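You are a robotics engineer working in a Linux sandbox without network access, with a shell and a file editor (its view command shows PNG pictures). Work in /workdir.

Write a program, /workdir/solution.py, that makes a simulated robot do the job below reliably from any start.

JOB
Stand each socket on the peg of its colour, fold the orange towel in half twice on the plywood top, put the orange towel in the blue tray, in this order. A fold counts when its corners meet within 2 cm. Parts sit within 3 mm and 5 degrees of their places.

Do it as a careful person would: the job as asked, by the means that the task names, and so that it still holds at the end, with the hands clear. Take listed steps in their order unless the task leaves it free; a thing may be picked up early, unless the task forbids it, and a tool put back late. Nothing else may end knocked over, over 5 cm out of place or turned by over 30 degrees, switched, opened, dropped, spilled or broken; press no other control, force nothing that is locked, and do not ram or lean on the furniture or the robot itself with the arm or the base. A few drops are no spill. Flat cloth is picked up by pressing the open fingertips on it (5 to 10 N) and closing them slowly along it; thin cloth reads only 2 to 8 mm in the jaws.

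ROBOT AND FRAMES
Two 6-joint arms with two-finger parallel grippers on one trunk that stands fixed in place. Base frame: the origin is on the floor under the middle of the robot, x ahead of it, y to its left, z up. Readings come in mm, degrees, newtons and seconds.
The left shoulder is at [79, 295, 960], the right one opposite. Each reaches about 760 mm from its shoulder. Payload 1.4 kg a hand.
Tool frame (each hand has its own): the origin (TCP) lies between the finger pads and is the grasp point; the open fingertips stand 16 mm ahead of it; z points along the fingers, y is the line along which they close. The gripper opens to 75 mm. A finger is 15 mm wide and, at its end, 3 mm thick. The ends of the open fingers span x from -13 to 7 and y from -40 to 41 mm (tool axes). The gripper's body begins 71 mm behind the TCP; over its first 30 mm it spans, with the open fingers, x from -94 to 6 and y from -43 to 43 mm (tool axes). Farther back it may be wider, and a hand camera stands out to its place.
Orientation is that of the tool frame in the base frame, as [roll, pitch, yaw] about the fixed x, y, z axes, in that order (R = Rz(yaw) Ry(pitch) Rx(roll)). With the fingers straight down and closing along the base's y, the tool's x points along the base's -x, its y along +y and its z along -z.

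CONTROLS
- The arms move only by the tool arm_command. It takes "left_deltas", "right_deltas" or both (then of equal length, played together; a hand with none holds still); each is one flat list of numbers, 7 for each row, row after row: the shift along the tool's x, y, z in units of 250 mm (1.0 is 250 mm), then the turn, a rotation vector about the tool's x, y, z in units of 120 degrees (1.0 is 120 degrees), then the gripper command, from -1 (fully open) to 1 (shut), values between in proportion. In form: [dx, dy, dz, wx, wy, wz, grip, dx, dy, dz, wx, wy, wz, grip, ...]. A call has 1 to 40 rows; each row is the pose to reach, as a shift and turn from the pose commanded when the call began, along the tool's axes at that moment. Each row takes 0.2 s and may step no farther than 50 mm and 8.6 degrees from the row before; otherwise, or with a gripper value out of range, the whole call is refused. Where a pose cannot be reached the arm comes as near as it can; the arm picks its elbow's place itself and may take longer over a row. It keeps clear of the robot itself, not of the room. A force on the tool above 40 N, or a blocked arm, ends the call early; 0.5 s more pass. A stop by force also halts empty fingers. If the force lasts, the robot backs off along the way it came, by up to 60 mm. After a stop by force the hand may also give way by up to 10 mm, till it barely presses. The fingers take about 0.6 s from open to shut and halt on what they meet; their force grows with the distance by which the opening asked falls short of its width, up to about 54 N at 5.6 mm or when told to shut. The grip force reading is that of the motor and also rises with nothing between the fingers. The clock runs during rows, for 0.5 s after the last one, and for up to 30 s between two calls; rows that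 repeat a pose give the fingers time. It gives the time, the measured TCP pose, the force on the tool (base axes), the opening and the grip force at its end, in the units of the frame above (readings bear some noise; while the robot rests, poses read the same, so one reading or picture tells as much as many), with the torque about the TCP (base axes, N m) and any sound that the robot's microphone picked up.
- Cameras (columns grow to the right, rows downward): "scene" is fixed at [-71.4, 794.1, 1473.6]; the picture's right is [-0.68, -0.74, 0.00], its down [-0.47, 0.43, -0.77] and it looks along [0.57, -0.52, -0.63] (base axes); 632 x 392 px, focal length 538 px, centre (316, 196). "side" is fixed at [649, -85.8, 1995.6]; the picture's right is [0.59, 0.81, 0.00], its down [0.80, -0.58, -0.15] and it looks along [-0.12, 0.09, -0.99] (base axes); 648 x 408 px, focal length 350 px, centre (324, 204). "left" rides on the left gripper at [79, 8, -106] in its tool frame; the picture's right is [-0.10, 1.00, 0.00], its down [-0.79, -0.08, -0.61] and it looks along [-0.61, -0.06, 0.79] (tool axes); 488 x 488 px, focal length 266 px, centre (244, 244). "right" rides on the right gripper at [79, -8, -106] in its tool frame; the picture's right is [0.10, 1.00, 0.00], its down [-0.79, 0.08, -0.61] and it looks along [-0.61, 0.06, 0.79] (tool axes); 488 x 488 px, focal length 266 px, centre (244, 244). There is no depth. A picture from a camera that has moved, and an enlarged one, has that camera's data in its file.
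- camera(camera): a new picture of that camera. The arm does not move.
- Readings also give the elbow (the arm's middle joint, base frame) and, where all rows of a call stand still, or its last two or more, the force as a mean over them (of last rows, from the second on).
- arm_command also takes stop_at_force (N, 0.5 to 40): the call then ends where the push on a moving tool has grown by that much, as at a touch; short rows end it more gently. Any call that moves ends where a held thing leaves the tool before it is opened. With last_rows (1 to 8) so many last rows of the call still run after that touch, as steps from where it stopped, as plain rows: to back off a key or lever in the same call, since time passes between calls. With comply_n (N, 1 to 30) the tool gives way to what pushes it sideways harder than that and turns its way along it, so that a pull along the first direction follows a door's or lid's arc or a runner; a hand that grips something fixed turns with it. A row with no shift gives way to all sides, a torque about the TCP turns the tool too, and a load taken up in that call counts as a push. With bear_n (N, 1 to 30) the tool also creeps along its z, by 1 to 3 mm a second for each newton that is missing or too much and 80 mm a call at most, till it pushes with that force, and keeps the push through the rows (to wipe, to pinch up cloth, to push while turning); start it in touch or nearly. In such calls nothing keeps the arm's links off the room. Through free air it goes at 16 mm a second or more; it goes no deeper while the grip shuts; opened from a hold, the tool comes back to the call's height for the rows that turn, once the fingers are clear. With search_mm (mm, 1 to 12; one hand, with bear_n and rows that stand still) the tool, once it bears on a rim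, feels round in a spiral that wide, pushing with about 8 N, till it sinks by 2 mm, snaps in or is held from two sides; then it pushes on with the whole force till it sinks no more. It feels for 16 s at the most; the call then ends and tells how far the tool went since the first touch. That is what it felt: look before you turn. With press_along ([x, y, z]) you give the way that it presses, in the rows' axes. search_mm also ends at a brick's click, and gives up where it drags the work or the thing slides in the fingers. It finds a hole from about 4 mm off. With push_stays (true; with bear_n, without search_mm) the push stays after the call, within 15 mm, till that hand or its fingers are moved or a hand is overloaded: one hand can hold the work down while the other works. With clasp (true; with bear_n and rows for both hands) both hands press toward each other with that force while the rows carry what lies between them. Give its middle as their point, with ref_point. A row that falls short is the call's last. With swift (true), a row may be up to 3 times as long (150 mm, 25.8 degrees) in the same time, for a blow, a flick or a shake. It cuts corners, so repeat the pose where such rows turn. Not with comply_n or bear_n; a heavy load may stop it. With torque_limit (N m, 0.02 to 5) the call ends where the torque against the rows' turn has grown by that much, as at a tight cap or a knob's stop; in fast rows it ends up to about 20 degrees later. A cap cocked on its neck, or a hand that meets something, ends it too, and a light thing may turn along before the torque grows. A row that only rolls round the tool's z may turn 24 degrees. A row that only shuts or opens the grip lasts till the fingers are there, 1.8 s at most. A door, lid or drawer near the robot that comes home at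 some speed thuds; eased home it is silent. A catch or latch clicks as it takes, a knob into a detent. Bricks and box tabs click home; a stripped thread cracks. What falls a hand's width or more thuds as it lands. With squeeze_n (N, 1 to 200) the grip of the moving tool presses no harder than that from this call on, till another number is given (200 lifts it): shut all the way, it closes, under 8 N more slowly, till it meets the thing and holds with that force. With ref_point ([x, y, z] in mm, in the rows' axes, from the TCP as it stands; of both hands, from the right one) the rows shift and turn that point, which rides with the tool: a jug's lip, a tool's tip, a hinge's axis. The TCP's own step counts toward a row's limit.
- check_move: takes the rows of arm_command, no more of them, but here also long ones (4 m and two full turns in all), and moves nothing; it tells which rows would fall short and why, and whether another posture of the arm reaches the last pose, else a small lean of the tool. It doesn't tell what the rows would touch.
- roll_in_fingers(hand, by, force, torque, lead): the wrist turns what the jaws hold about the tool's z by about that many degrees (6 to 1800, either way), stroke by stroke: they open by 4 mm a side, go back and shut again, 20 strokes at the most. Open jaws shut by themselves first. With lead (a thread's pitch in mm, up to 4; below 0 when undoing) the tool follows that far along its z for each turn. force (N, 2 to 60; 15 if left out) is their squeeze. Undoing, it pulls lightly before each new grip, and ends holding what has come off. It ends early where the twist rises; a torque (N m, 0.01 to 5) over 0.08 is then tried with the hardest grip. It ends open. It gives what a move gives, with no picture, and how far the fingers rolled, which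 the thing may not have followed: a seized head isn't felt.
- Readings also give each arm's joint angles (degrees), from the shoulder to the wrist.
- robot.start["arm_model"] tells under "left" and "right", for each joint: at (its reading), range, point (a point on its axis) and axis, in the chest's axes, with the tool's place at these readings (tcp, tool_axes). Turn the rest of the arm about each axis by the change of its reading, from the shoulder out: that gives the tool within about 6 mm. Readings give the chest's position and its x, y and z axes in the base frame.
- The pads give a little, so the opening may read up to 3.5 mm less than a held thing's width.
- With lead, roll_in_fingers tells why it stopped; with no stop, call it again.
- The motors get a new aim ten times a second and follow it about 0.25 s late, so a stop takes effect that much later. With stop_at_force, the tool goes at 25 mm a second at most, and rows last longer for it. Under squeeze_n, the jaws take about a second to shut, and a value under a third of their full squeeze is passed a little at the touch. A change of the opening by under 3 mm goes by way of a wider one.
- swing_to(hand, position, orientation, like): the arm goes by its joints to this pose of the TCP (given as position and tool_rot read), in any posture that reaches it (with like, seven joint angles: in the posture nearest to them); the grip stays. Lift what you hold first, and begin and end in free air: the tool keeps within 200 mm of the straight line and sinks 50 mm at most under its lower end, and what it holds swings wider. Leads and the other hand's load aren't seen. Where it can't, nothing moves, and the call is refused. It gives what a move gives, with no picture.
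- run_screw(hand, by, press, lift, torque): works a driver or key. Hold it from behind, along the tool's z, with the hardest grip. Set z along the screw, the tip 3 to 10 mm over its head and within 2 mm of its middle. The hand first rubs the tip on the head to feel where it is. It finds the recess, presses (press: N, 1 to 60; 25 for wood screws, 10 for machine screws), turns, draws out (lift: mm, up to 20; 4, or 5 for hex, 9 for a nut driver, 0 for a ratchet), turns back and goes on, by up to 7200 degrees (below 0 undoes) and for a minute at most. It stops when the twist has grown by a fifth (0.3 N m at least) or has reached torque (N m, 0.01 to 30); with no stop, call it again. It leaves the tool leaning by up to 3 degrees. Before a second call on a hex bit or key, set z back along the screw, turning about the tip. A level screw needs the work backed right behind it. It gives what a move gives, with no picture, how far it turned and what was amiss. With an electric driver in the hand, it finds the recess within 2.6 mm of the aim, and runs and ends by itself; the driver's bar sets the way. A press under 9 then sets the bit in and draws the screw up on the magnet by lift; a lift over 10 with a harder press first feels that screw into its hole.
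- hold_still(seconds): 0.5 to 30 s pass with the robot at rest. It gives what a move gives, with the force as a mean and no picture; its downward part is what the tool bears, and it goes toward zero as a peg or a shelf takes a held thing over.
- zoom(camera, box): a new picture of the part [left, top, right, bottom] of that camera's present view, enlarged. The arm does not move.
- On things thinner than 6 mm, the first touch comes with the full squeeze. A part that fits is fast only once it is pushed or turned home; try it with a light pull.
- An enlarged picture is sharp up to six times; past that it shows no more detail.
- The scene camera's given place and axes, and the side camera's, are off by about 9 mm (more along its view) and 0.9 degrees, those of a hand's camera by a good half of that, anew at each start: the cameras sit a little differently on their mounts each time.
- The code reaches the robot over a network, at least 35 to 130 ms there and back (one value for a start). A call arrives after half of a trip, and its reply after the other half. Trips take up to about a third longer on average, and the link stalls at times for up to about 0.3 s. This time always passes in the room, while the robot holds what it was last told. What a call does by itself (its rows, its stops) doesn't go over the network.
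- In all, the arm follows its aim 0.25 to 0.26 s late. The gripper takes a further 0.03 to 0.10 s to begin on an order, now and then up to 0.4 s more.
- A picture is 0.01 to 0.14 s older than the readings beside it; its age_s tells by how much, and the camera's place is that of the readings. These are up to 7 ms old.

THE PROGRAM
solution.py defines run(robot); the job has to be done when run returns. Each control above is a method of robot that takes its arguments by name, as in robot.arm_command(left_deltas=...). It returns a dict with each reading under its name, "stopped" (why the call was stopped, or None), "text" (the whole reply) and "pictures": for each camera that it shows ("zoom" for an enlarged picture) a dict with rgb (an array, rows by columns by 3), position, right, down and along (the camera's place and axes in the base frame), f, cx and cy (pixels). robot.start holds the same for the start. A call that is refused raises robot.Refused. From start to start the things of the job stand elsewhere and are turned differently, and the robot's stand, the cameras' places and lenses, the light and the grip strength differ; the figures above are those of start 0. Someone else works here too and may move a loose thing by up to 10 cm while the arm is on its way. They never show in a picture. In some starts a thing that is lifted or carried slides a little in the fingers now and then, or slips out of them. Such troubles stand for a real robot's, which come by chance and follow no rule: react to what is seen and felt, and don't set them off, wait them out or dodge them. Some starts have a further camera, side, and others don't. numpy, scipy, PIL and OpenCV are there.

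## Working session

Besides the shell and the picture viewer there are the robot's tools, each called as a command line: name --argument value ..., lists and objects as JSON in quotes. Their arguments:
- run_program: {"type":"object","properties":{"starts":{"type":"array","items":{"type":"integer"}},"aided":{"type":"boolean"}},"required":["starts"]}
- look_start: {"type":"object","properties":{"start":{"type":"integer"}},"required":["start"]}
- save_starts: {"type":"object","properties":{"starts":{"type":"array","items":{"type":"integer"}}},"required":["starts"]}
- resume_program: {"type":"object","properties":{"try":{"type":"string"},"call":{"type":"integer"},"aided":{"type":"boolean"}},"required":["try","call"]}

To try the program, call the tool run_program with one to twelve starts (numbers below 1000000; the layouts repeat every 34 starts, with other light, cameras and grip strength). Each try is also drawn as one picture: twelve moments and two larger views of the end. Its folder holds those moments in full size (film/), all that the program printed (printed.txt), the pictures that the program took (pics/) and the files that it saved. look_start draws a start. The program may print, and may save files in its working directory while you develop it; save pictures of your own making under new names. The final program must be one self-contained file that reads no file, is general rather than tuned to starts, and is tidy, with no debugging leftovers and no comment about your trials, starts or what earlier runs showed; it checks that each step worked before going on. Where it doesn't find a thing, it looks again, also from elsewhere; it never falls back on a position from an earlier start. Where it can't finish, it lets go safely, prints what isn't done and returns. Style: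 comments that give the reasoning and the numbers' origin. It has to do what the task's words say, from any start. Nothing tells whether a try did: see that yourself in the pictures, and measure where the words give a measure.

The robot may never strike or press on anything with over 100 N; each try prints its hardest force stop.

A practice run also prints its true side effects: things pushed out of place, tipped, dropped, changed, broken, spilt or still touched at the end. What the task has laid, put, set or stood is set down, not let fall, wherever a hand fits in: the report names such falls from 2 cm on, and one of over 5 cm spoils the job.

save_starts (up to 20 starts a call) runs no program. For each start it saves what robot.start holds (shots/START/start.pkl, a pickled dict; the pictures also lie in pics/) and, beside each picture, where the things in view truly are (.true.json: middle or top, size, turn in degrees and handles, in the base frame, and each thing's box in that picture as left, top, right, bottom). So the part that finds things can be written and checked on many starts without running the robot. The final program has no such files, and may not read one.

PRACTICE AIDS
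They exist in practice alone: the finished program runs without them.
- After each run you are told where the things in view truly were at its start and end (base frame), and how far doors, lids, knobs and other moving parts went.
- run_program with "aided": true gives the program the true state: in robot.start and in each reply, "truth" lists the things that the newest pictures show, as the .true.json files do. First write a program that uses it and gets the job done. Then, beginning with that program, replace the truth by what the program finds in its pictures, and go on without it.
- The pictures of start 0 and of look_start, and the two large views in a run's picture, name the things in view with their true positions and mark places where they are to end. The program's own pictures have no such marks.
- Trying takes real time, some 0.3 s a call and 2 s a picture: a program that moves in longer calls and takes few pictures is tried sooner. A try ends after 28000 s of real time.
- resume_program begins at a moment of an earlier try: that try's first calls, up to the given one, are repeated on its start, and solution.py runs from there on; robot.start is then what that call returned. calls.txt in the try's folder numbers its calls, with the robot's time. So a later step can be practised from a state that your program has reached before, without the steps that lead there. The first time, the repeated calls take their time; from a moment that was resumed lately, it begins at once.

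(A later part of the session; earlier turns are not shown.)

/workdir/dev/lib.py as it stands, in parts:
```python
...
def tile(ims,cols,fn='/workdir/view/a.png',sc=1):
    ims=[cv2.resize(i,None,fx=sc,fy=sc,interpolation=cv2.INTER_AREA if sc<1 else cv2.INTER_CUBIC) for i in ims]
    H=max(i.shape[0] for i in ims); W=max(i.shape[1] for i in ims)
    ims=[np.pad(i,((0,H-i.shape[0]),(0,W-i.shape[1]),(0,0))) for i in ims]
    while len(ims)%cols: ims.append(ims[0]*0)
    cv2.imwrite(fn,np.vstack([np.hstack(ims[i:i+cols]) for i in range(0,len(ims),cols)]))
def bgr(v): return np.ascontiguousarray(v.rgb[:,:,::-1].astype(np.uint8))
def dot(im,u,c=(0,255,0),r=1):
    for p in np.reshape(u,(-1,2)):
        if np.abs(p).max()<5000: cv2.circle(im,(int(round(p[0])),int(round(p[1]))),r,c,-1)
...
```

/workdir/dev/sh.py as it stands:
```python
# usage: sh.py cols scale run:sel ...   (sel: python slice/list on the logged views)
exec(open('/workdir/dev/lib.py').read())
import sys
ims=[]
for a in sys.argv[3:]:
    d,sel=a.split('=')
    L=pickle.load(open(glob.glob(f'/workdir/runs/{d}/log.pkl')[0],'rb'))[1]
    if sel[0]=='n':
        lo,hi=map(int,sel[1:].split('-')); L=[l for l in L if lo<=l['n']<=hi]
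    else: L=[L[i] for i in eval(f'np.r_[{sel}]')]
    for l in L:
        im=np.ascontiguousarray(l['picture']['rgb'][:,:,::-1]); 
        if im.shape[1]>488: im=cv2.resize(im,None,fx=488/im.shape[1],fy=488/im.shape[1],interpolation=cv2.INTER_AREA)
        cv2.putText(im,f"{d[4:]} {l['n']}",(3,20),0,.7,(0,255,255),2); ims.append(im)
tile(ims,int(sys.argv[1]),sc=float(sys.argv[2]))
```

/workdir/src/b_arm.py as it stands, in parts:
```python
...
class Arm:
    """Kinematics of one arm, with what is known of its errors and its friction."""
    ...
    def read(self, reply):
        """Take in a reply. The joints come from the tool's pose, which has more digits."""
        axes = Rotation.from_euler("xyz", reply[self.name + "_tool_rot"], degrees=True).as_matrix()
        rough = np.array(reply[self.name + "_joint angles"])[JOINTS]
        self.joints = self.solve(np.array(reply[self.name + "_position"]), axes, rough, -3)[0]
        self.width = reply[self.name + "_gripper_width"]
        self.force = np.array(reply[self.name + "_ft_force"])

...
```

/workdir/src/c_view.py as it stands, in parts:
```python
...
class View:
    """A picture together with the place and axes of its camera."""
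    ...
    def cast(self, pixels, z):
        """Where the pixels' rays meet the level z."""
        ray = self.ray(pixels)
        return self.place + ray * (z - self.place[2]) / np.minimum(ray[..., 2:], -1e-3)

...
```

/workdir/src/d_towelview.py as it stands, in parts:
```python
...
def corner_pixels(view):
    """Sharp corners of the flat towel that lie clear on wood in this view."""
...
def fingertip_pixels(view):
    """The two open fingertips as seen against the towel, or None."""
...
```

run_program --starts '[32,10,7,22,24,4,18,17]' --aided true

```text
start 32: the program ran to its end; ended at 212 s after 140 calls; force stops 0; side effects: none; picture: runs/009_start32/film.png
truly, at the start (base frame, mm): orange banded socket middle [349.0, 224.0, 754.0], turned 126.0 degrees; purple banded socket middle [421.0, 323.0, 754.0], turned -10.0 degrees; yellow banded socket middle [499.0, 489.0, 754.0], turned -129.0 degrees; green banded socket middle [334.0, 471.0, 754.0], turned 85.0 degrees; blue banded socket middle [437.0, 208.0, 754.0], turned -47.0 degrees; red banded socket middle [373.0, 378.0, 754.0], turned 50.0 degrees; white banded socket middle [373.0, 285.0, 754.0], turned -17.0 degrees; orange towel middle [480.0, -35.0, 736.0], its own corners [[300.0, 129.0, 736.0], [345.0, -238.0, 736.0], [660.0, -200.0, 736.0], [614.0, 168.0, 736.0]], 99% lying open; plywood top top [530.0, -20.0, 735.0], turned -90.0 degrees; blue tray top [577.0, -395.0, 739.0], turned -79.0 degrees; socket set leaflet middle [684.0, 385.0, 868.0], turned -90.0 degrees
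truly, at the end (base frame, mm): orange banded socket middle [349.0, 224.0, 754.0], turned 126.0 degrees; purple banded socket middle [421.0, 323.0, 754.0], turned -10.0 degrees; yellow banded socket middle [499.0, 489.0, 754.0], turned -129.0 degrees; green banded socket middle [334.0, 471.0, 754.0], turned 85.0 degrees; blue banded socket middle [437.0, 208.0, 754.0], turned -47.0 degrees; red banded socket middle [373.0, 378.0, 754.0], turned 50.0 degrees; white banded socket middle [373.0, 285.0, 754.0], turned -17.0 degrees; orange towel middle [580.0, -394.0, 746.0], its own corners [[608.0, -310.0, 743.0], [531.0, -344.0, 740.0], [645.0, -290.0, 740.0], [628.0, -259.0, 740.0]], 32% lying open; plywood top top [530.0, -20.0, 735.0], turned -90.0 degrees; blue tray top [577.0, -395.0, 739.0], turned -79.0 degrees; blue tray middle [577.0, -395.0, 750.0], turned -79.0 degrees; socket set leaflet middle [684.0, 385.0, 868.0], turned -90.0 degrees
[2, 2, 2, 2, 3, 2, 1]
[2, 2, 2, 2, 1, 1, 1]
40 variant along 8 edge low
  [47 row 11 (left hand): the held thing left the tool]
w 0.0
  [57 row 10 (left hand): the held thing left the tool]
w 2.4
w 0.0
w 1.9
74 lifted [[275, 99, 850], [285, -190, 736], [602, -158, 736], [511, 180, 736]] 0.84 881.0 {}
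w 2.4 0.0
79 over [[453, 125, 779], [388, -188, 736], [601, -159, 736], [510, 180, 736]] 0.57 808.0 {}
84 laid [[501, 148, 739], [390, -161, 736], [597, -161, 736], [518, 180, 736]] 0.52 780.0 {}
92 fold1 [[504, 156, 737], [390, -161, 737], [597, -161, 736], [518, 180, 736]] 0.53 780.0 {}
   gaps [-14. -24.   1.] [-207.    0.    1.]
w 0.0
w 0.0
105 lifted [[504, 156, 737], [390, -161, 737], [597, -161, 736], [518, 180, 736]] 0.53 780.0 {}
109 over [[504, 156, 737], [390, -161, 737], [597, -161, 736], [518, 180, 736]] 0.53 780.0 {}
113 laid [[504, 156, 737], [390, -161, 737], [597, -161, 736], [518, 180, 736]] 0.53 780.0 {}
119 fold2 [[504, 156, 737], [390, -161, 737], [597, -161, 736], [518, 180, 736]] 0.53 780.0 {}
   gaps [[-14.0, -24.0], [-128.0, -341.0], [79.0, -341.0]]
w 2.9
132 carried [[585, -159, 766], [474, -276, 736], [635, -229, 736], [585, -123, 736]] 0.21 864.0 {}
w 2.9
140 end [[608, -310, 743], [531, -344, 740], [645, -290, 740], [628, -259, 740]] 0.32 781.0 {}
   gaps [[-20.0, -51.0], [-97.0, -85.0], [17.0, -31.0]]

start 10: the program ran to its end; ended at 171 s after 118 calls; force stops 0; side effects: none; picture: runs/009_start10/film.png
truly, at the start (base frame, mm): orange banded socket middle [400.0, 396.0, 754.0], turned 91.0 degrees; purple banded socket middle [472.0, 356.0, 754.0], turned 7.0 degrees; yellow banded socket middle [467.0, 302.0, 754.0], turned 168.0 degrees; green banded socket middle [496.0, 251.0, 754.0], turned -159.0 degrees; blue banded socket middle [421.0, 354.0, 754.0], turned 10.0 degrees; red banded socket middle [355.0, 494.0, 754.0], turned 67.0 degrees; white banded socket middle [556.0, 492.0, 754.0], turned -85.0 degrees; orange towel middle [530.0, -35.0, 736.0], its own corners [[350.0, 129.0,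 736.0], [395.0, -238.0, 736.0], [710.0, -200.0, 736.0], [664.0, 167.0, 736.0]], 99% lying open; plywood top top [580.0, -20.0, 735.0], turned -90.0 degrees; blue tray top [536.0, -414.0, 739.0], turned -92.0 degrees
truly, at the end (base frame, mm): orange banded socket middle [400.0, 396.0, 754.0], turned 91.0 degrees; purple banded socket middle [472.0, 356.0, 754.0], turned 7.0 degrees; yellow banded socket middle [467.0, 302.0, 754.0], turned 168.0 degrees; green banded socket middle [496.0, 251.0, 754.0], turned -159.0 degrees; blue banded socket middle [421.0, 354.0, 754.0], turned 10.0 degrees; red banded socket middle [355.0, 494.0, 754.0], turned 67.0 degrees; white banded socket middle [556.0, 492.0, 754.0], turned -85.0 degrees; orange towel middle [529.0, -377.0, 750.0], its own corners [[556.0, -266.0, 789.0], [561.0, -289.0, 767.0], [618.0, -398.0, 740.0], [537.0, -248.0, 736.0]], 33% lying open; plywood top top [580.0, -20.0, 735.0], turned -90.0 degrees; blue tray top [536.0, -414.0, 739.0], turned -92.0 degrees; blue tray middle [536.0, -414.0, 750.0], turned -92.0 degrees
[2, 2, 2, 2, 3, 2, 1]
[2, 3, 2, 2, 1, 1, 1]
39 variant edge 8 across high
w 2.7
w 2.4
54 lifted [[293, 127, 872], [290, -232, 872], [520, -234, 736], [510, 139, 736]] 0.76 886.0 {}
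w 2.7 2.4
59 over [[426, 134, 796], [430, -234, 802], [520, -234, 736], [510, 139, 736]] 0.52 815.0 {}
64 laid [[475, 137, 743], [481, -232, 746], [520, -233, 736], [510, 139, 736]] 0.51 759.0 {}
72 fold1 [[507, 136, 742], [512, -232, 752], [520, -233, 736], [510, 139, 736]] 0.51 752.0 {}
   gaps [-3. -3.  6.] [-8.  1. 16.]
w 2.7
w 2.7
84 lifted [[513, 65, 742], [491, -261, 863], [546, -274, 736], [501, 95, 736]] 0.45 888.0 {}
88 over [[513, 65, 742], [491, -50, 792], [575, -138, 736], [501, 95, 736]] 0.35 823.0 {}
92 laid [[513, 66, 743], [493, 4, 748], [561, -112, 736], [501, 95, 736]] 0.31 768.0 {}
98 fold2 [[513, 66, 743], [496, 9, 743], [561, -109, 736], [501, 95, 736]] 0.32 772.0 {}
   gaps [[12.0, -29.0], [-5.0, -86.0], [60.0, -204.0]]
w 2.0
110 carried [[560, -234, 737], [574, -265, 759], [619, -353, 813], [538, -211, 736]] 0.17 956.0 {}
w 2.0
118 end [[556, -266, 789], [561, -289, 767], [618, -398, 740], [537, -248, 736]] 0.33 789.0 {}
   gaps [[19.0, -18.0], [24.0, -41.0], [81.0, -150.0]]

start 7: the program ran to its end; ended at 167 s after 120 calls; force stops 0; side effects: none; picture: runs/009_start7/film.png
truly, at the start (base frame, mm): orange banded socket middle [367.0, 231.0, 754.0], turned -172.0 degrees; purple banded socket middle [397.0, 293.0, 754.0], turned -173.0 degrees; yellow banded socket middle [439.0, 382.0, 754.0], turned 86.0 degrees; green banded socket middle [494.0, 340.0, 754.0], turned -60.0 degrees; blue banded socket middle [416.0, 119.0, 754.0], turned -133.0 degrees; red banded socket middle [466.0, 200.0, 754.0], turned -31.0 degrees; white banded socket middle [499.0, 432.0, 754.0], turned 178.0 degrees; orange towel middle [530.0, -135.0, 736.0], its own corners [[350.0, 29.0, 736.0], [395.0, -338.0, 736.0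], [710.0, -300.0, 736.0], [664.0, 68.0, 736.0]], 99% lying open; plywood top top [580.0, -120.0, 735.0], turned -90.0 degrees; blue tray top [545.0, -523.0, 739.0], turned -106.0 degrees; socket set leaflet middle [691.0, 292.0, 868.0], turned -91.0 degrees
truly, at the end (base frame, mm): orange banded socket middle [367.0, 231.0, 754.0], turned -172.0 degrees; purple banded socket middle [397.0, 293.0, 754.0], turned -173.0 degrees; yellow banded socket middle [439.0, 382.0, 754.0], turned 86.0 degrees; green banded socket middle [494.0, 340.0, 754.0], turned -60.0 degrees; blue banded socket middle [416.0, 119.0, 754.0], turned -133.0 degrees; red banded socket middle [466.0, 200.0, 754.0], turned -31.0 degrees; white banded socket middle [499.0, 432.0, 754.0], turned 178.0 degrees; orange towel middle [565.0, -544.0, 747.0], its own corners [[611.0, -459.0, 744.0], [580.0, -507.0, 754.0], [495.0, -640.0, 740.0], [620.0, -442.0, 740.0]], 25% lying open; plywood top top [580.0, -120.0, 735.0], turned -90.0 degrees; blue tray top [545.0, -523.0, 739.0], turned -106.0 degrees; blue tray middle [545.0, -523.0, 750.0], turned -106.0 degrees; socket set leaflet middle [691.0, 292.0, 868.0], turned -91.0 degrees
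[2, 3, 2, 2, 4, 2, 1]
[2, 2, 2, 2, 2, 1, 0]
39 variant along 22 across low
w 2.0
w 2.3
57 lifted [[287, -13, 870], [292, -290, 852], [544, -321, 736], [515, 52, 736]] 0.7 882.0 {}
w 2.0 2.3
62 over [[447, -2, 794], [473, -281, 780], [546, -321, 736], [515, 52, 736]] 0.42 810.0 {}
67 laid [[492, 7, 755], [518, -277, 741], [548, -320, 736], [518, 51, 736]] 0.44 771.0 {}
75 fold1 [[489, 26, 739], [518, -278, 741], [548, -320, 736], [518, 52, 736]] 0.45 771.0 {}
   gaps [-29. -26.   3.] [-30.  42.   5.]
w 1.9
w 1.9
86 lifted [[487, -49, 739], [504, -265, 831], [433, -325, 736], [512, -23, 736]] 0.31 881.0 {}
90 over [[487, -49, 739], [499, -163, 789], [428, -267, 736], [512, -23, 736]] 0.26 821.0 {}
94 laid [[497, -42, 740], [488, -110, 752], [438, -238, 736], [512, -23, 736]] 0.23 780.0 {}
100 fold2 [[497, -42, 740], [489, -109, 748], [437, -242, 736], [512, -23, 736]] 0.24 777.0 {}
   gaps [[-15.0, -19.0], [-23.0, -86.0], [-75.0, -219.0]]
w 4.8
112 carried [[642, -336, 740], [612, -365, 757], [566, -446, 808], [653, -322, 736]] 0.16 876.0 {}
w 4.3
120 end [[611, -459, 744], [580, -507, 754], [495, -640, 740], [620, -442, 740]] 0.25 781.0 {}
   gaps [[-9.0, -17.0], [-40.0, -65.0], [-125.0, -198.0]]

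start 22: the program ran to its end; ended at 174 s after 123 calls; force stops 0; side effects: none; picture: runs/009_start22/film.png
truly, at the start (base frame, mm): orange banded socket middle [360.0, 418.0, 754.0], turned -12.0 degrees; purple banded socket middle [284.0, 426.0, 754.0], turned -123.0 degrees; yellow banded socket middle [320.0, 167.0, 754.0], turned -56.0 degrees; green banded socket middle [367.0, 337.0, 754.0], turned 7.0 degrees; blue banded socket middle [351.0, 284.0, 754.0], turned -12.0 degrees; red banded socket middle [380.0, 140.0, 754.0], turned 143.0 degrees; white banded socket middle [397.0, 505.0, 754.0], turned -53.0 degrees; orange towel middle [480.0, -85.0, 736.0], its own corners [[300.0, 79.0, 736.0], [345.0, -288.0, 736.0], [660.0, -250.0, 736.0], [614.0, 117.0, 736.0]], 99% lying open; plywood top top [530.0, -70.0, 735.0], turned -90.0 degrees; blue tray top [445.0, -459.0, 739.0], turned -101.0 degrees; socket set leaflet middle [666.0, 337.0, 868.0], turned -92.0 degrees
truly, at the end (base frame, mm): orange banded socket middle [360.0, 418.0, 754.0], turned -12.0 degrees; purple banded socket middle [284.0, 426.0, 754.0], turned -123.0 degrees; yellow banded socket middle [320.0, 167.0, 754.0], turned -56.0 degrees; green banded socket middle [367.0, 337.0, 754.0], turned 7.0 degrees; blue banded socket middle [351.0, 284.0, 754.0], turned -12.0 degrees; red banded socket middle [380.0, 140.0, 754.0], turned 143.0 degrees; white banded socket middle [397.0, 505.0, 754.0], turned -53.0 degrees; orange towel middle [453.0, -469.0, 749.0], its own corners [[508.0, -409.0, 742.0], [493.0, -385.0, 740.0], [545.0, -410.0, 740.0], [507.0, -490.0, 740.0]], 24% lying open; plywood top top [530.0, -70.0, 735.0], turned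 -90.0 degrees; blue tray top [445.0, -459.0, 739.0], turned -101.0 degrees; blue tray middle [445.0, -459.0, 750.0], turned -101.0 degrees; socket set leaflet middle [666.0, 337.0, 868.0], turned -92.0 degrees
[1, 1, 2, 1, 2, 2, 0]
[2, 3, 2, 1, 2, 0, 1]
40 variant edge 22 edge high
w 2.3
w 2.3
55 lifted [[279, 78, 867], [282, -288, 873], [505, -292, 736], [499, 81, 736]] 0.76 887.0 {}
w 2.3 2.3
60 over [[416, 80, 794], [420, -292, 798], [505, -292, 736], [499, 81, 736]] 0.52 812.0 {}
65 laid [[462, 79, 755], [466, -290, 761], [506, -292, 736], [499, 81, 736]] 0.51 775.0 {}
73 fold1 [[449, 82, 739], [452, -294, 742], [506, -292, 736], [499, 81, 736]] 0.51 750.0 {}
   gaps [-50.   1.   3.] [-54.  -2.   6.]
w 4.9
w 4.6
84 lifted [[453, 1, 739], [451, -285, 880], [492, -309, 873], [503, 3, 736]] 0.41 898.0 {}
88 over [[453, 2, 739], [451, -90, 812], [495, -111, 806], [503, 3, 736]] 0.27 830.0 {}
92 laid [[451, 2, 740], [451, -37, 757], [498, -57, 752], [503, 3, 736]] 0.25 775.0 {}
98 fold2 [[446, 1, 738], [446, 2, 754], [505, -5, 761], [503, 3, 736]] 0.25 761.0 {}
   gaps [[-57.0, -2.0], [-57.0, -1.0], [2.0, -8.0]]
  [110 row 8 (right hand): the held thing left the tool]
w 7.6
115 carried [[509, -384, 766], [503, -375, 773], [568, -361, 808], [563, -402, 772]] 0.07 966.0 {}
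w 6.8
123 end [[508, -409, 742], [493, -385, 740], [545, -410, 740], [507, -490, 740]] 0.24 768.0 {}
   gaps [[1.0, 81.0], [-14.0, 105.0], [38.0, 80.0]]

start 24: the program ran to its end; ended at 192 s after 125 calls; force stops 0; side effects: none; picture: runs/009_start24/film.png
truly, at the start (base frame, mm): orange banded socket middle [402.0, 138.0, 754.0], turned 116.0 degrees; purple banded socket middle [471.0, 224.0, 754.0], turned 153.0 degrees; yellow banded socket middle [448.0, 375.0, 754.0], turned 123.0 degrees; green banded socket middle [477.0, 164.0, 754.0], turned 11.0 degrees; blue banded socket middle [358.0, 266.0, 754.0], turned 155.0 degrees; red banded socket middle [433.0, 313.0, 754.0], turned 51.0 degrees; white banded socket middle [447.0, 466.0, 754.0], turned 58.0 degrees; orange towel middle [530.0, -85.0, 736.0], its own corners [[350.0, 79.0, 736.0], [395.0, -288.0, 736.0], [710.0, -250.0, 736.0], [664.0, 117.0, 736.0]], 99% lying open; plywood top top [580.0, -70.0, 735.0], turned -90.0 degrees; blue tray top [513.0, -465.0, 739.0], turned -76.0 degrees
truly, at the end (base frame, mm): orange banded socket middle [402.0, 138.0, 754.0], turned 116.0 degrees; purple banded socket middle [471.0, 224.0, 754.0], turned 153.0 degrees; yellow banded socket middle [448.0, 375.0, 754.0], turned 123.0 degrees; green banded socket middle [477.0, 164.0, 754.0], turned 11.0 degrees; blue banded socket middle [358.0, 266.0, 754.0], turned 155.0 degrees; red banded socket middle [433.0, 313.0, 754.0], turned 51.0 degrees; white banded socket middle [447.0, 466.0, 754.0], turned 58.0 degrees; orange towel middle [458.0, -417.0, 751.0], its own corners [[447.0, -309.0, 739.0], [578.0, -413.0, 740.0], [490.0, -589.0, 760.0], [467.0,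 -255.0, 736.0]], 34% lying open; plywood top top [580.0, -70.0, 735.0], turned -90.0 degrees; blue tray top [513.0, -465.0, 739.0], turned -76.0 degrees; blue tray middle [513.0, -465.0, 750.0], turned -76.0 degrees
[2, 3, 2, 1, 3, 2, 1]
[2, 4, 3, 2, 2, 2, 1]
39 variant diag 8 along corner
w 1.9
  [54 row 12 (right hand): the held thing left the tool]
w 2.0
58 lifted [[310, 46, 886], [300, -266, 867], [540, -285, 736], [529, 85, 736]] 0.81 897.0 {}
w 1.7 2.0
63 over [[457, 55, 801], [463, -263, 801], [541, -285, 736], [529, 85, 736]] 0.51 815.0 {}
68 laid [[509, 61, 750], [521, -262, 745], [554, -281, 736], [528, 86, 736]] 0.46 762.0 {}
76 fold1 [[501, 84, 746], [505, -278, 739], [555, -282, 736], [528, 86, 736]] 0.46 753.0 {}
   gaps [-27.  -2.  10.] [-50.   4.   3.]
w 2.0
w 2.0
87 lifted [[495, 25, 740], [519, -289, 794], [574, -309, 736], [516, 51, 736]] 0.39 890.0 {}
91 over [[495, 25, 742], [505, -64, 755], [466, -181, 742], [516, 51, 736]] 0.25 818.0 {}
95 laid [[495, 27, 742], [498, -21, 745], [476, -136, 761], [516, 53, 736]] 0.22 770.0 {}
101 fold2 [[496, 27, 739], [498, -23, 746], [475, -136, 763], [516, 53, 736]] 0.22 785.0 {}
   gaps [[-20.0, -26.0], [-18.0, -76.0], [-41.0, -189.0]]
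w 1.5
117 carried [[447, -310, 744], [498, -581, 944], [456, -610, 762], [467, -256, 739]] 0.29 993.0 {}
w 1.5
125 end [[447, -309, 739], [578, -413, 740], [490, -589, 760], [467, -255, 736]] 0.34 779.0 {}
   gaps [[-20.0, -54.0], [111.0, -158.0], [23.0, -334.0]]

start 4: the program crashed; ended at 24 s after 20 calls; force stops 0; side effects: none; picture: runs/009_start4/film.png
truly, at the start (base frame, mm): orange banded socket middle [489.0, 423.0, 754.0], turned -162.0 degrees; purple banded socket middle [463.0, 214.0, 754.0], turned -61.0 degrees; yellow banded socket middle [515.0, 231.0, 754.0], turned 33.0 degrees; green banded socket middle [427.0, 420.0, 754.0], turned -121.0 degrees; blue banded socket middle [504.0, 360.0, 754.0], turned 17.0 degrees; red banded socket middle [505.0, 489.0, 754.0], turned 119.0 degrees; white banded socket middle [417.0, 343.0, 754.0], turned 33.0 degrees; orange towel middle [580.0, 15.0, 736.0], its own corners [[400.0, 179.0, 736.0], [445.0, -188.0, 736.0], [760.0, -150.0, 736.0], [714.0, 218.0, 736.0]], 99% lying open; plywood top top [630.0, 30.0, 735.0], turned -90.0 degrees; blue tray top [571.0, -385.0, 739.0], turned -104.0 degrees
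truly, at the end (base frame, mm): orange banded socket middle [489.0, 423.0, 754.0], turned -162.0 degrees; purple banded socket middle [463.0, 214.0, 754.0], turned -61.0 degrees; yellow banded socket middle [515.0, 231.0, 754.0], turned 33.0 degrees; green banded socket middle [427.0, 420.0, 754.0], turned -121.0 degrees; blue banded socket middle [504.0, 360.0, 754.0], turned 17.0 degrees; red banded socket middle [505.0, 489.0, 754.0], turned 119.0 degrees; white banded socket middle [417.0, 343.0, 754.0], turned 33.0 degrees; orange towel middle [580.0, 15.0, 736.0], its own corners [[400.0, 179.0, 736.0], [445.0, -188.0, 736.0], [760.0, -150.0, 736.0], [714.0, 218.0, 736.0]], 99% lying open; plywood top top [630.0, 30.0, 735.0], turned -90.0 degrees; blue tray top [571.0, -385.0, 739.0], turned -104.0 degrees; blue tray middle [571.0, -385.0, 750.0], turned -104.0 degrees
[2, 2, 2, 2, 1, 0, 2]
Traceback (most recent call last):
  File "solution.py", line 901, in run
    T[arm]=rigid(np.array([C[length(C-p).argmin()] for p in P]),P); rig.rest(arm)
           ~~~~~^^^^^^^^^^^^^^^^^^^^^^^^^^^^^^^^^^^^^^^^^^^^^^^^^^
  File "solution.py", line 888, in rigid
    a=A[:,0]+1j*A[:,1]; b=B[:,0]+1j*B[:,1]; r=np.sum((b-b.mean())*np.conj(a-a.mean())); r/=abs(r)
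      ~^^^^^
IndexError: too many indices for array: array is 1-dimensional, but 2 were indexed

start 18: the program ran to its end; ended at 224 s after 131 calls; force stops 0; side effects: none; picture: runs/009_start18/film.png
truly, at the start (base frame, mm): orange banded socket middle [429.0, 282.0, 754.0], turned 116.0 degrees; purple banded socket middle [360.0, 333.0, 754.0], turned 176.0 degrees; yellow banded socket middle [304.0, 321.0, 754.0], turned -100.0 degrees; green banded socket middle [302.0, 479.0, 754.0], turned -143.0 degrees; blue banded socket middle [356.0, 289.0, 754.0], turned -77.0 degrees; red banded socket middle [378.0, 431.0, 754.0], turned -2.0 degrees; white banded socket middle [375.0, 487.0, 754.0], turned -21.0 degrees; orange towel middle [480.0, 15.0, 736.0], its own corners [[300.0, 179.0, 736.0], [345.0, -188.0, 736.0], [660.0, -150.0, 736.0], [614.0, 217.0, 736.0]], 99% lying open; plywood top top [530.0, 30.0, 735.0], turned -90.0 degrees; blue tray top [587.0, -355.0, 739.0], turned -70.0 degrees
truly, at the end (base frame, mm): orange banded socket middle [429.0, 282.0, 754.0], turned 116.0 degrees; purple banded socket middle [360.0, 333.0, 754.0], turned 176.0 degrees; yellow banded socket middle [304.0, 321.0, 754.0], turned -100.0 degrees; green banded socket middle [302.0, 479.0, 754.0], turned -143.0 degrees; blue banded socket middle [356.0, 289.0, 754.0], turned -77.0 degrees; red banded socket middle [378.0, 431.0, 754.0], turned -2.0 degrees; white banded socket middle [375.0, 487.0, 754.0], turned -21.0 degrees; orange towel middle [539.0, -307.0, 749.0], its own corners [[651.0, -265.0, 741.0], [641.0, -278.0, 743.0], [616.0, -350.0, 742.0], [482.0, -138.0, 736.0]], 33% lying open; plywood top top [530.0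, 30.0, 735.0], turned -90.0 degrees; blue tray top [587.0, -355.0, 739.0], turned -70.0 degrees; blue tray middle [587.0, -355.0, 750.0], turned -70.0 degrees; socket set leaflet middle [684.0, 435.0, 868.0], turned -90.0 degrees
[2, 3, 2, 1, 1, 1, 0]
[2, 3, 2, 2, 2, 1, 2]
40 variant edge2 8 edge corner
  [47 row 11 (left hand): the held thing left the tool]
w 0.0
w 1.6
w 6.4
66 lifted [[282, 162, 845], [281, -178, 871], [532, -159, 736], [495, 214, 736]] 0.76 885.0 {}
w 1.6 1.6
71 over [[429, 188, 770], [461, -157, 799], [527, -161, 736], [495, 214, 736]] 0.52 813.0 {}
76 laid [[456, 184, 738], [506, -150, 750], [532, -159, 736], [501, 213, 736]] 0.5 763.0 {}
84 fold1 [[452, 186, 741], [519, -148, 739], [531, -159, 736], [500, 213, 736]] 0.5 758.0 {}
   gaps [-48. -27.   5.] [-12.  11.   3.]
w 3.2
w 3.2
96 lifted [[510, 138, 757], [492, -177, 882], [567, -193, 736], [494, 170, 736]] 0.45 886.0 {}
100 over [[511, 138, 757], [461, 49, 815], [578, -49, 736], [494, 170, 736]] 0.32 823.0 {}
104 laid [[514, 138, 756], [447, 103, 757], [548, -20, 736], [497, 170, 736]] 0.3 766.0 {}
110 fold2 [[514, 136, 755], [473, 111, 744], [549, -24, 736], [496, 168, 736]] 0.3 767.0 {}
   gaps [[18.0, -32.0], [-23.0, -57.0], [53.0, -192.0]]
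w 2.0
123 carried [[649, -282, 744], [573, -458, 963], [612, -365, 742], [481, -135, 736]] 0.33 976.0 {}
w 2.0
131 end [[651, -265, 741], [641, -278, 743], [616, -350, 742], [482, -138, 736]] 0.33 778.0 {}
   gaps [[169.0, -127.0], [159.0, -140.0], [134.0, -212.0]]

start 17: the program ran to its end; ended at 199 s after 132 calls; force stops 0; side effects: none; picture: runs/009_start17/film.png
truly, at the start (base frame, mm): orange banded socket middle [473.0, 525.0, 754.0], turned -108.0 degrees; purple banded socket middle [368.0, 272.0, 754.0], turned 28.0 degrees; yellow banded socket middle [446.0, 249.0, 754.0], turned 142.0 degrees; green banded socket middle [361.0, 319.0, 754.0], turned 26.0 degrees; blue banded socket middle [385.0, 456.0, 754.0], turned 117.0 degrees; red banded socket middle [515.0, 585.0, 754.0], turned 56.0 degrees; white banded socket middle [426.0, 384.0, 754.0], turned 0.0 degrees; orange towel middle [530.0, 15.0, 736.0], its own corners [[350.0, 179.0, 736.0], [395.0, -188.0, 736.0], [710.0, -150.0, 736.0], [664.0, 217.0, 736.0]], 99% lying open; plywood top top [580.0, 30.0, 735.0], turned -90.0 degrees; blue tray top [595.0, -376.0, 739.0], turned -99.0 degrees
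truly, at the end (base frame, mm): orange banded socket middle [473.0, 525.0, 754.0], turned -108.0 degrees; purple banded socket middle [368.0, 272.0, 754.0], turned 28.0 degrees; yellow banded socket middle [446.0, 249.0, 754.0], turned 142.0 degrees; green banded socket middle [361.0, 319.0, 754.0], turned 26.0 degrees; blue banded socket middle [385.0, 456.0, 754.0], turned 117.0 degrees; red banded socket middle [515.0, 585.0, 754.0], turned 56.0 degrees; white banded socket middle [426.0, 384.0, 754.0], turned 0.0 degrees; orange towel middle [567.0, -217.0, 747.0], its own corners [[580.0, -97.0, 737.0], [589.0, -414.0, 751.0], [740.0, -217.0, 736.0], [547.0, -2.0, 736.0]], 59% lying open; plywood top top [580.0, 30.0, 735.0], turned -90.0 degrees; blue tray top [595.0, -376.0, 739.0], turned -99.0 degrees; blue tray middle [595.0, -376.0, 750.0], turned -99.0 degrees
[2, 2, 2, 2, 0, 1, 2]
[2, 3, 2, 3, 2, 1, 2]
40 variant edge2 22 along low
w 1.9
w 1.2
  [60 row 10 (right hand): the held thing left the tool]
w 0.0
65 lifted [[298, 156, 882], [322, -139, 736], [636, -108, 736], [505, 244, 736]] 0.79 894.0 {}
w 1.9 40.0
70 over [[444, 205, 795], [322, -125, 744], [636, -108, 736], [506, 244, 736]] 0.68 812.0 {}
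75 laid [[501, 206, 737], [384, -116, 738], [636, -109, 736], [507, 244, 736]] 0.61 770.0 {}
83 fold1 [[502, 212, 738], [384, -115, 738], [636, -109, 736], [506, 244, 736]] 0.62 765.0 {}
   gaps [ -4. -32.   2.] [-252.   -6.    2.]
w 2.2
w 1.9
97 lifted [[561, 118, 739], [521, -118, 740], [569, -102, 789], [572, 146, 736]] 0.31 898.0 {}
101 over [[562, 114, 738], [548, -75, 738], [581, -4, 745], [572, 146, 736]] 0.27 818.0 {}
105 laid [[565, 116, 738], [532, -49, 738], [586, 35, 759], [574, 147, 736]] 0.23 777.0 {}
111 fold2 [[565, 116, 738], [532, -50, 737], [595, 32, 744], [575, 146, 736]] 0.24 770.0 {}
   gaps [[-10.0, -30.0], [-43.0, -196.0], [20.0, -114.0]]
w 0.6
124 carried [[558, 46, 737], [621, -253, 836], [685, -83, 736], [534, 121, 736]] 0.52 856.0 {}
w 0.3
132 end [[580, -97, 737], [589, -414, 751], [740, -217, 736], [547, -2, 736]] 0.59 780.0 {}
   gaps [[33.0, -95.0], [42.0, -412.0], [193.0, -215.0]]
```

```bash
cd /workdir && python3 dev/sh.py 6 .6 009_start10=n54-75 009_start22=n66-125
```

```text
(no output)
```

View /workdir/view/a.png

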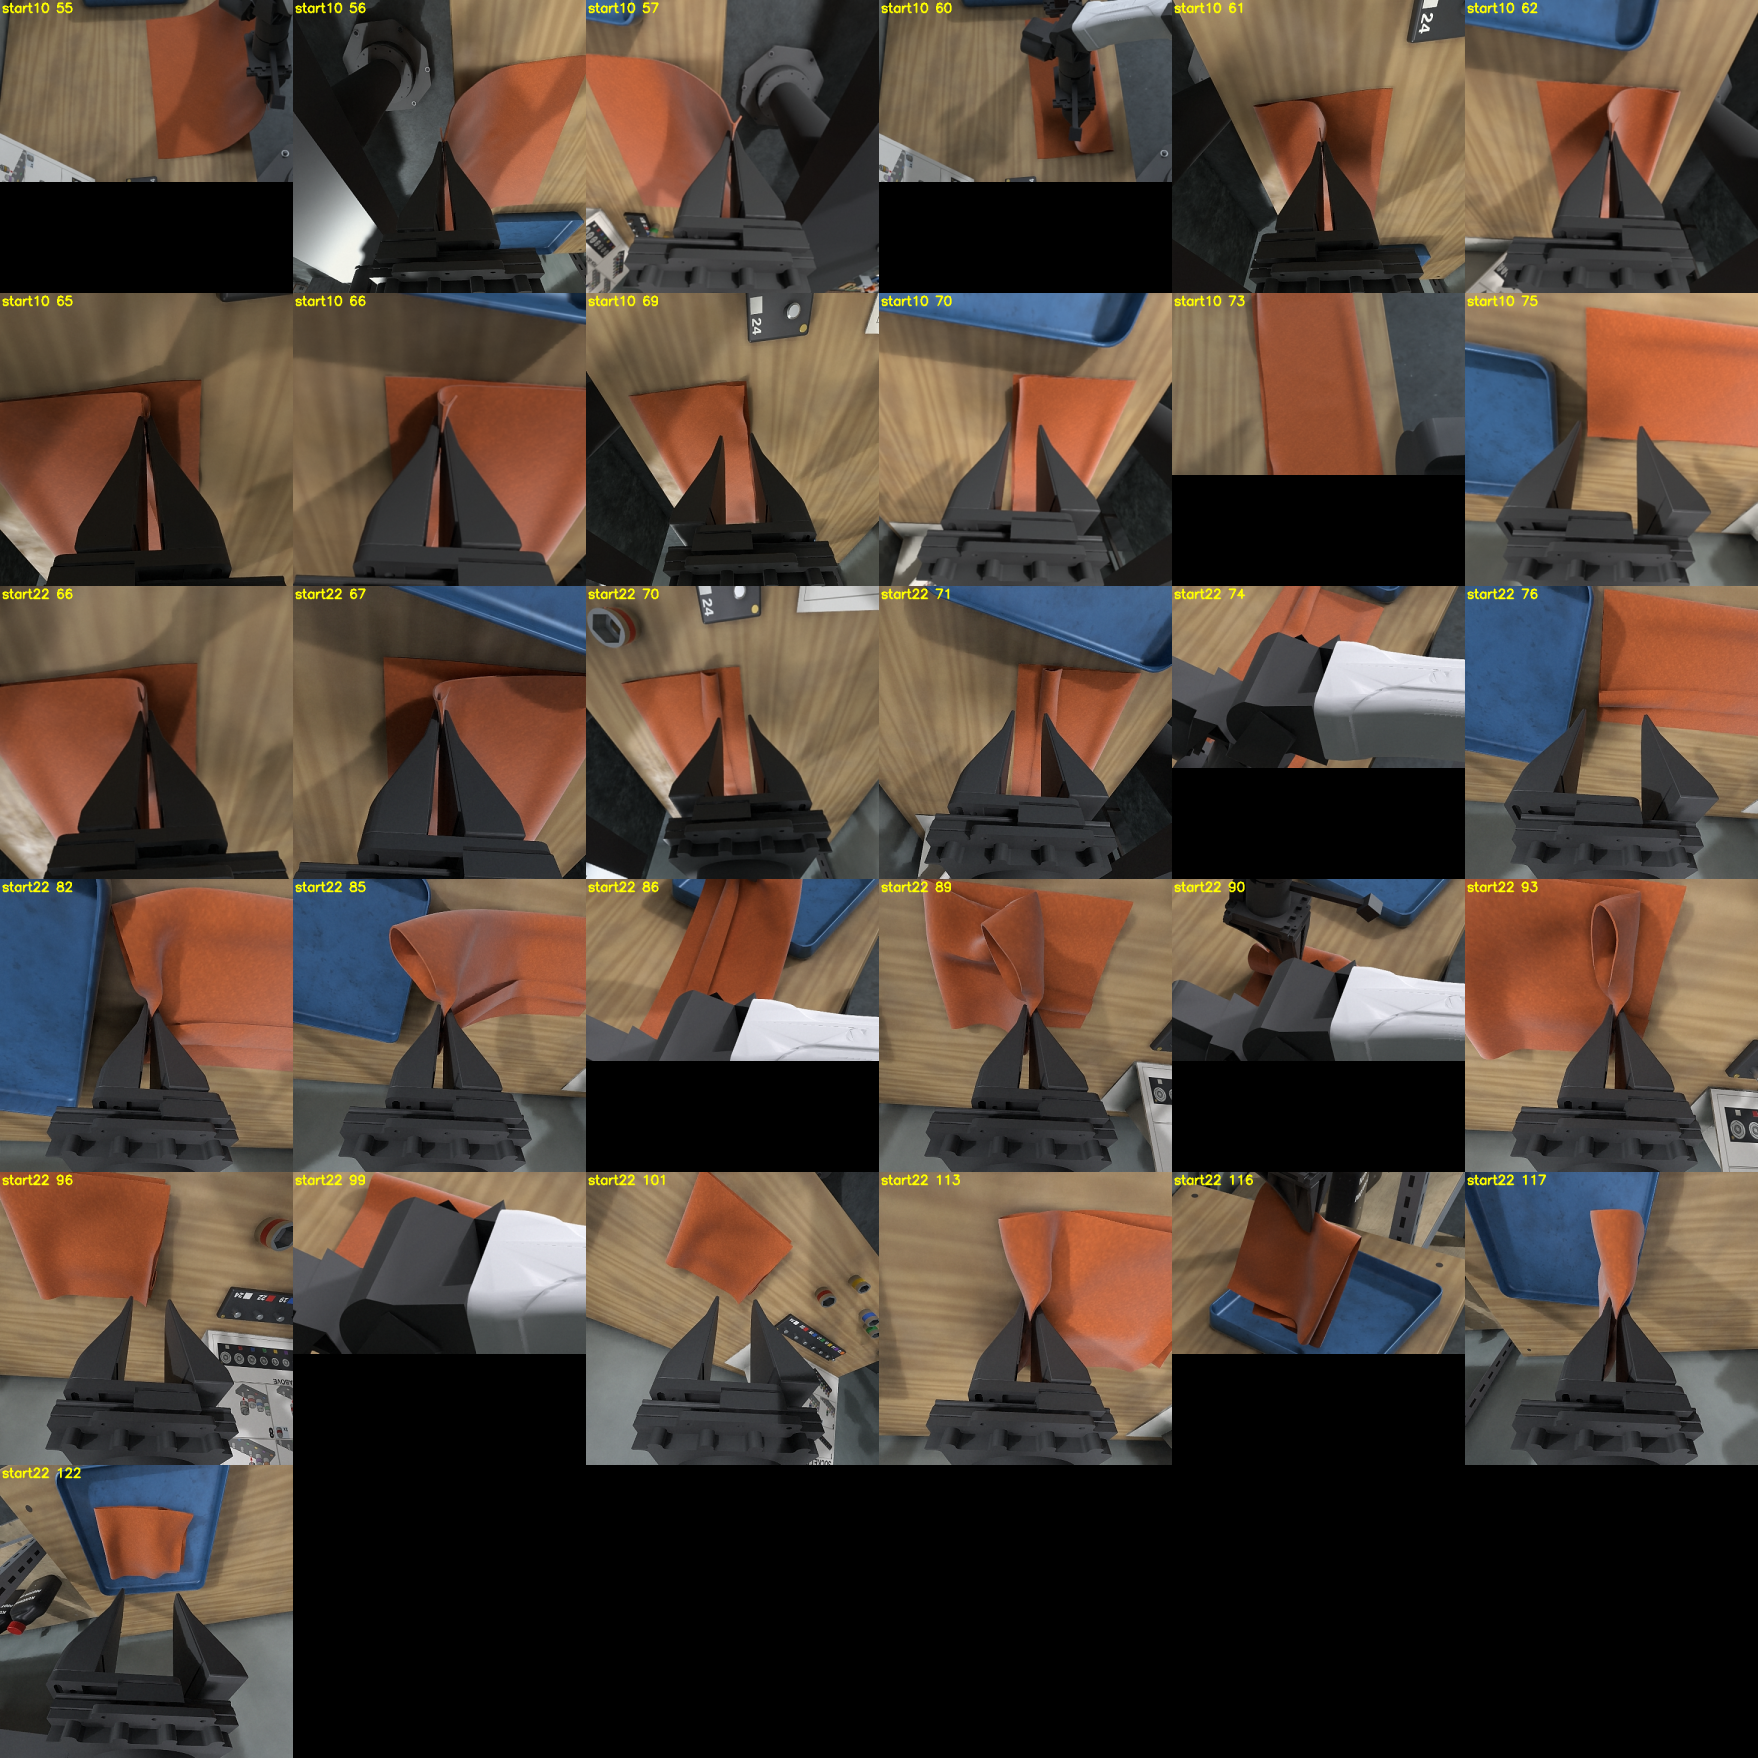

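```bash
cd /workdir && cat >> dev/lib.py <<'E'
def load(d):
    start,L=pickle.load(open(glob.glob(f'/workdir/runs/{d}/log.pkl')[0],'rb'))
    arms={n:Arm(start,n) for n in('left','right')}; out=[]
    for l in L:
        a=arms.get(l['arm'])
        if a: a.joints,a.way,a.errors=l['joints'],l['way'],l['errors']
        v=View(l['picture'],a); v.l=l; v.n=l['n']; out.append(v)
    return start,arms,out
E
cat > dev/c2.py <<'E'
exec(open('/workdir/dev/lib.py').read())
ims=[]
for d,name in (('009_start4','left'),('009_start18','right'),('007_start3','left')):
    start,arms,V=load(d); V=[v for v in V if v.arm is arms[name]][:8]
    for k,v in enumerate(V):
        im=bgr(v); arms[name].errors=np.zeros(12)
        p=fingertip_pixels(v) if k==0 else corner_pixels(v)
        if len(p): dot(im,p,r=5)
        if k: print(d,k,[v.cast(q,736.5)[:2].round().tolist() for q in p])
        ims.append(im)
tile(ims,8,sc=.48)
E
python3 dev/c2.py
```

```text
009_start4 1 [[434.0, -168.0], [716.0, -113.0]]
009_start4 2 [[711.0, -121.0], [689.0, 221.0]]
009_start4 3 [[430.0, -163.0], [712.0, -116.0]]
009_start4 4 [[430.0, -162.0], [682.0, 170.0]]
009_start4 5 [[394.0, 182.0]]
009_start4 6 []
009_start4 7 [[430.0, -79.0], [395.0, 186.0]]
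009_start18 1 [[621.0, 210.0], [311.0, 216.0]]
009_start18 2 [[626.0, -162.0], [622.0, 194.0], [323.0, 185.0]]
009_start18 3 [[622.0, 201.0], [317.0, 198.0]]
009_start18 4 [[639.0, -116.0], [330.0, 185.0]]
009_start18 5 [[343.0, -182.0], [337.0, 210.0]]
009_start18 6 [[348.0, -189.0]]
009_start18 7 [[330.0, -184.0], [319.0, 131.0]]
007_start3 1 [[342.0, -238.0], [674.0, -230.0]]
007_start3 2 [[636.0, 162.0]]
007_start3 3 [[340.0, -241.0], [672.0, -227.0]]
007_start3 4 [[631.0, 157.0], [301.0, 132.0]]
007_start3 5 [[650.0, 156.0]]
007_start3 6 []
007_start3 7 [[321.0, -101.0]]
```

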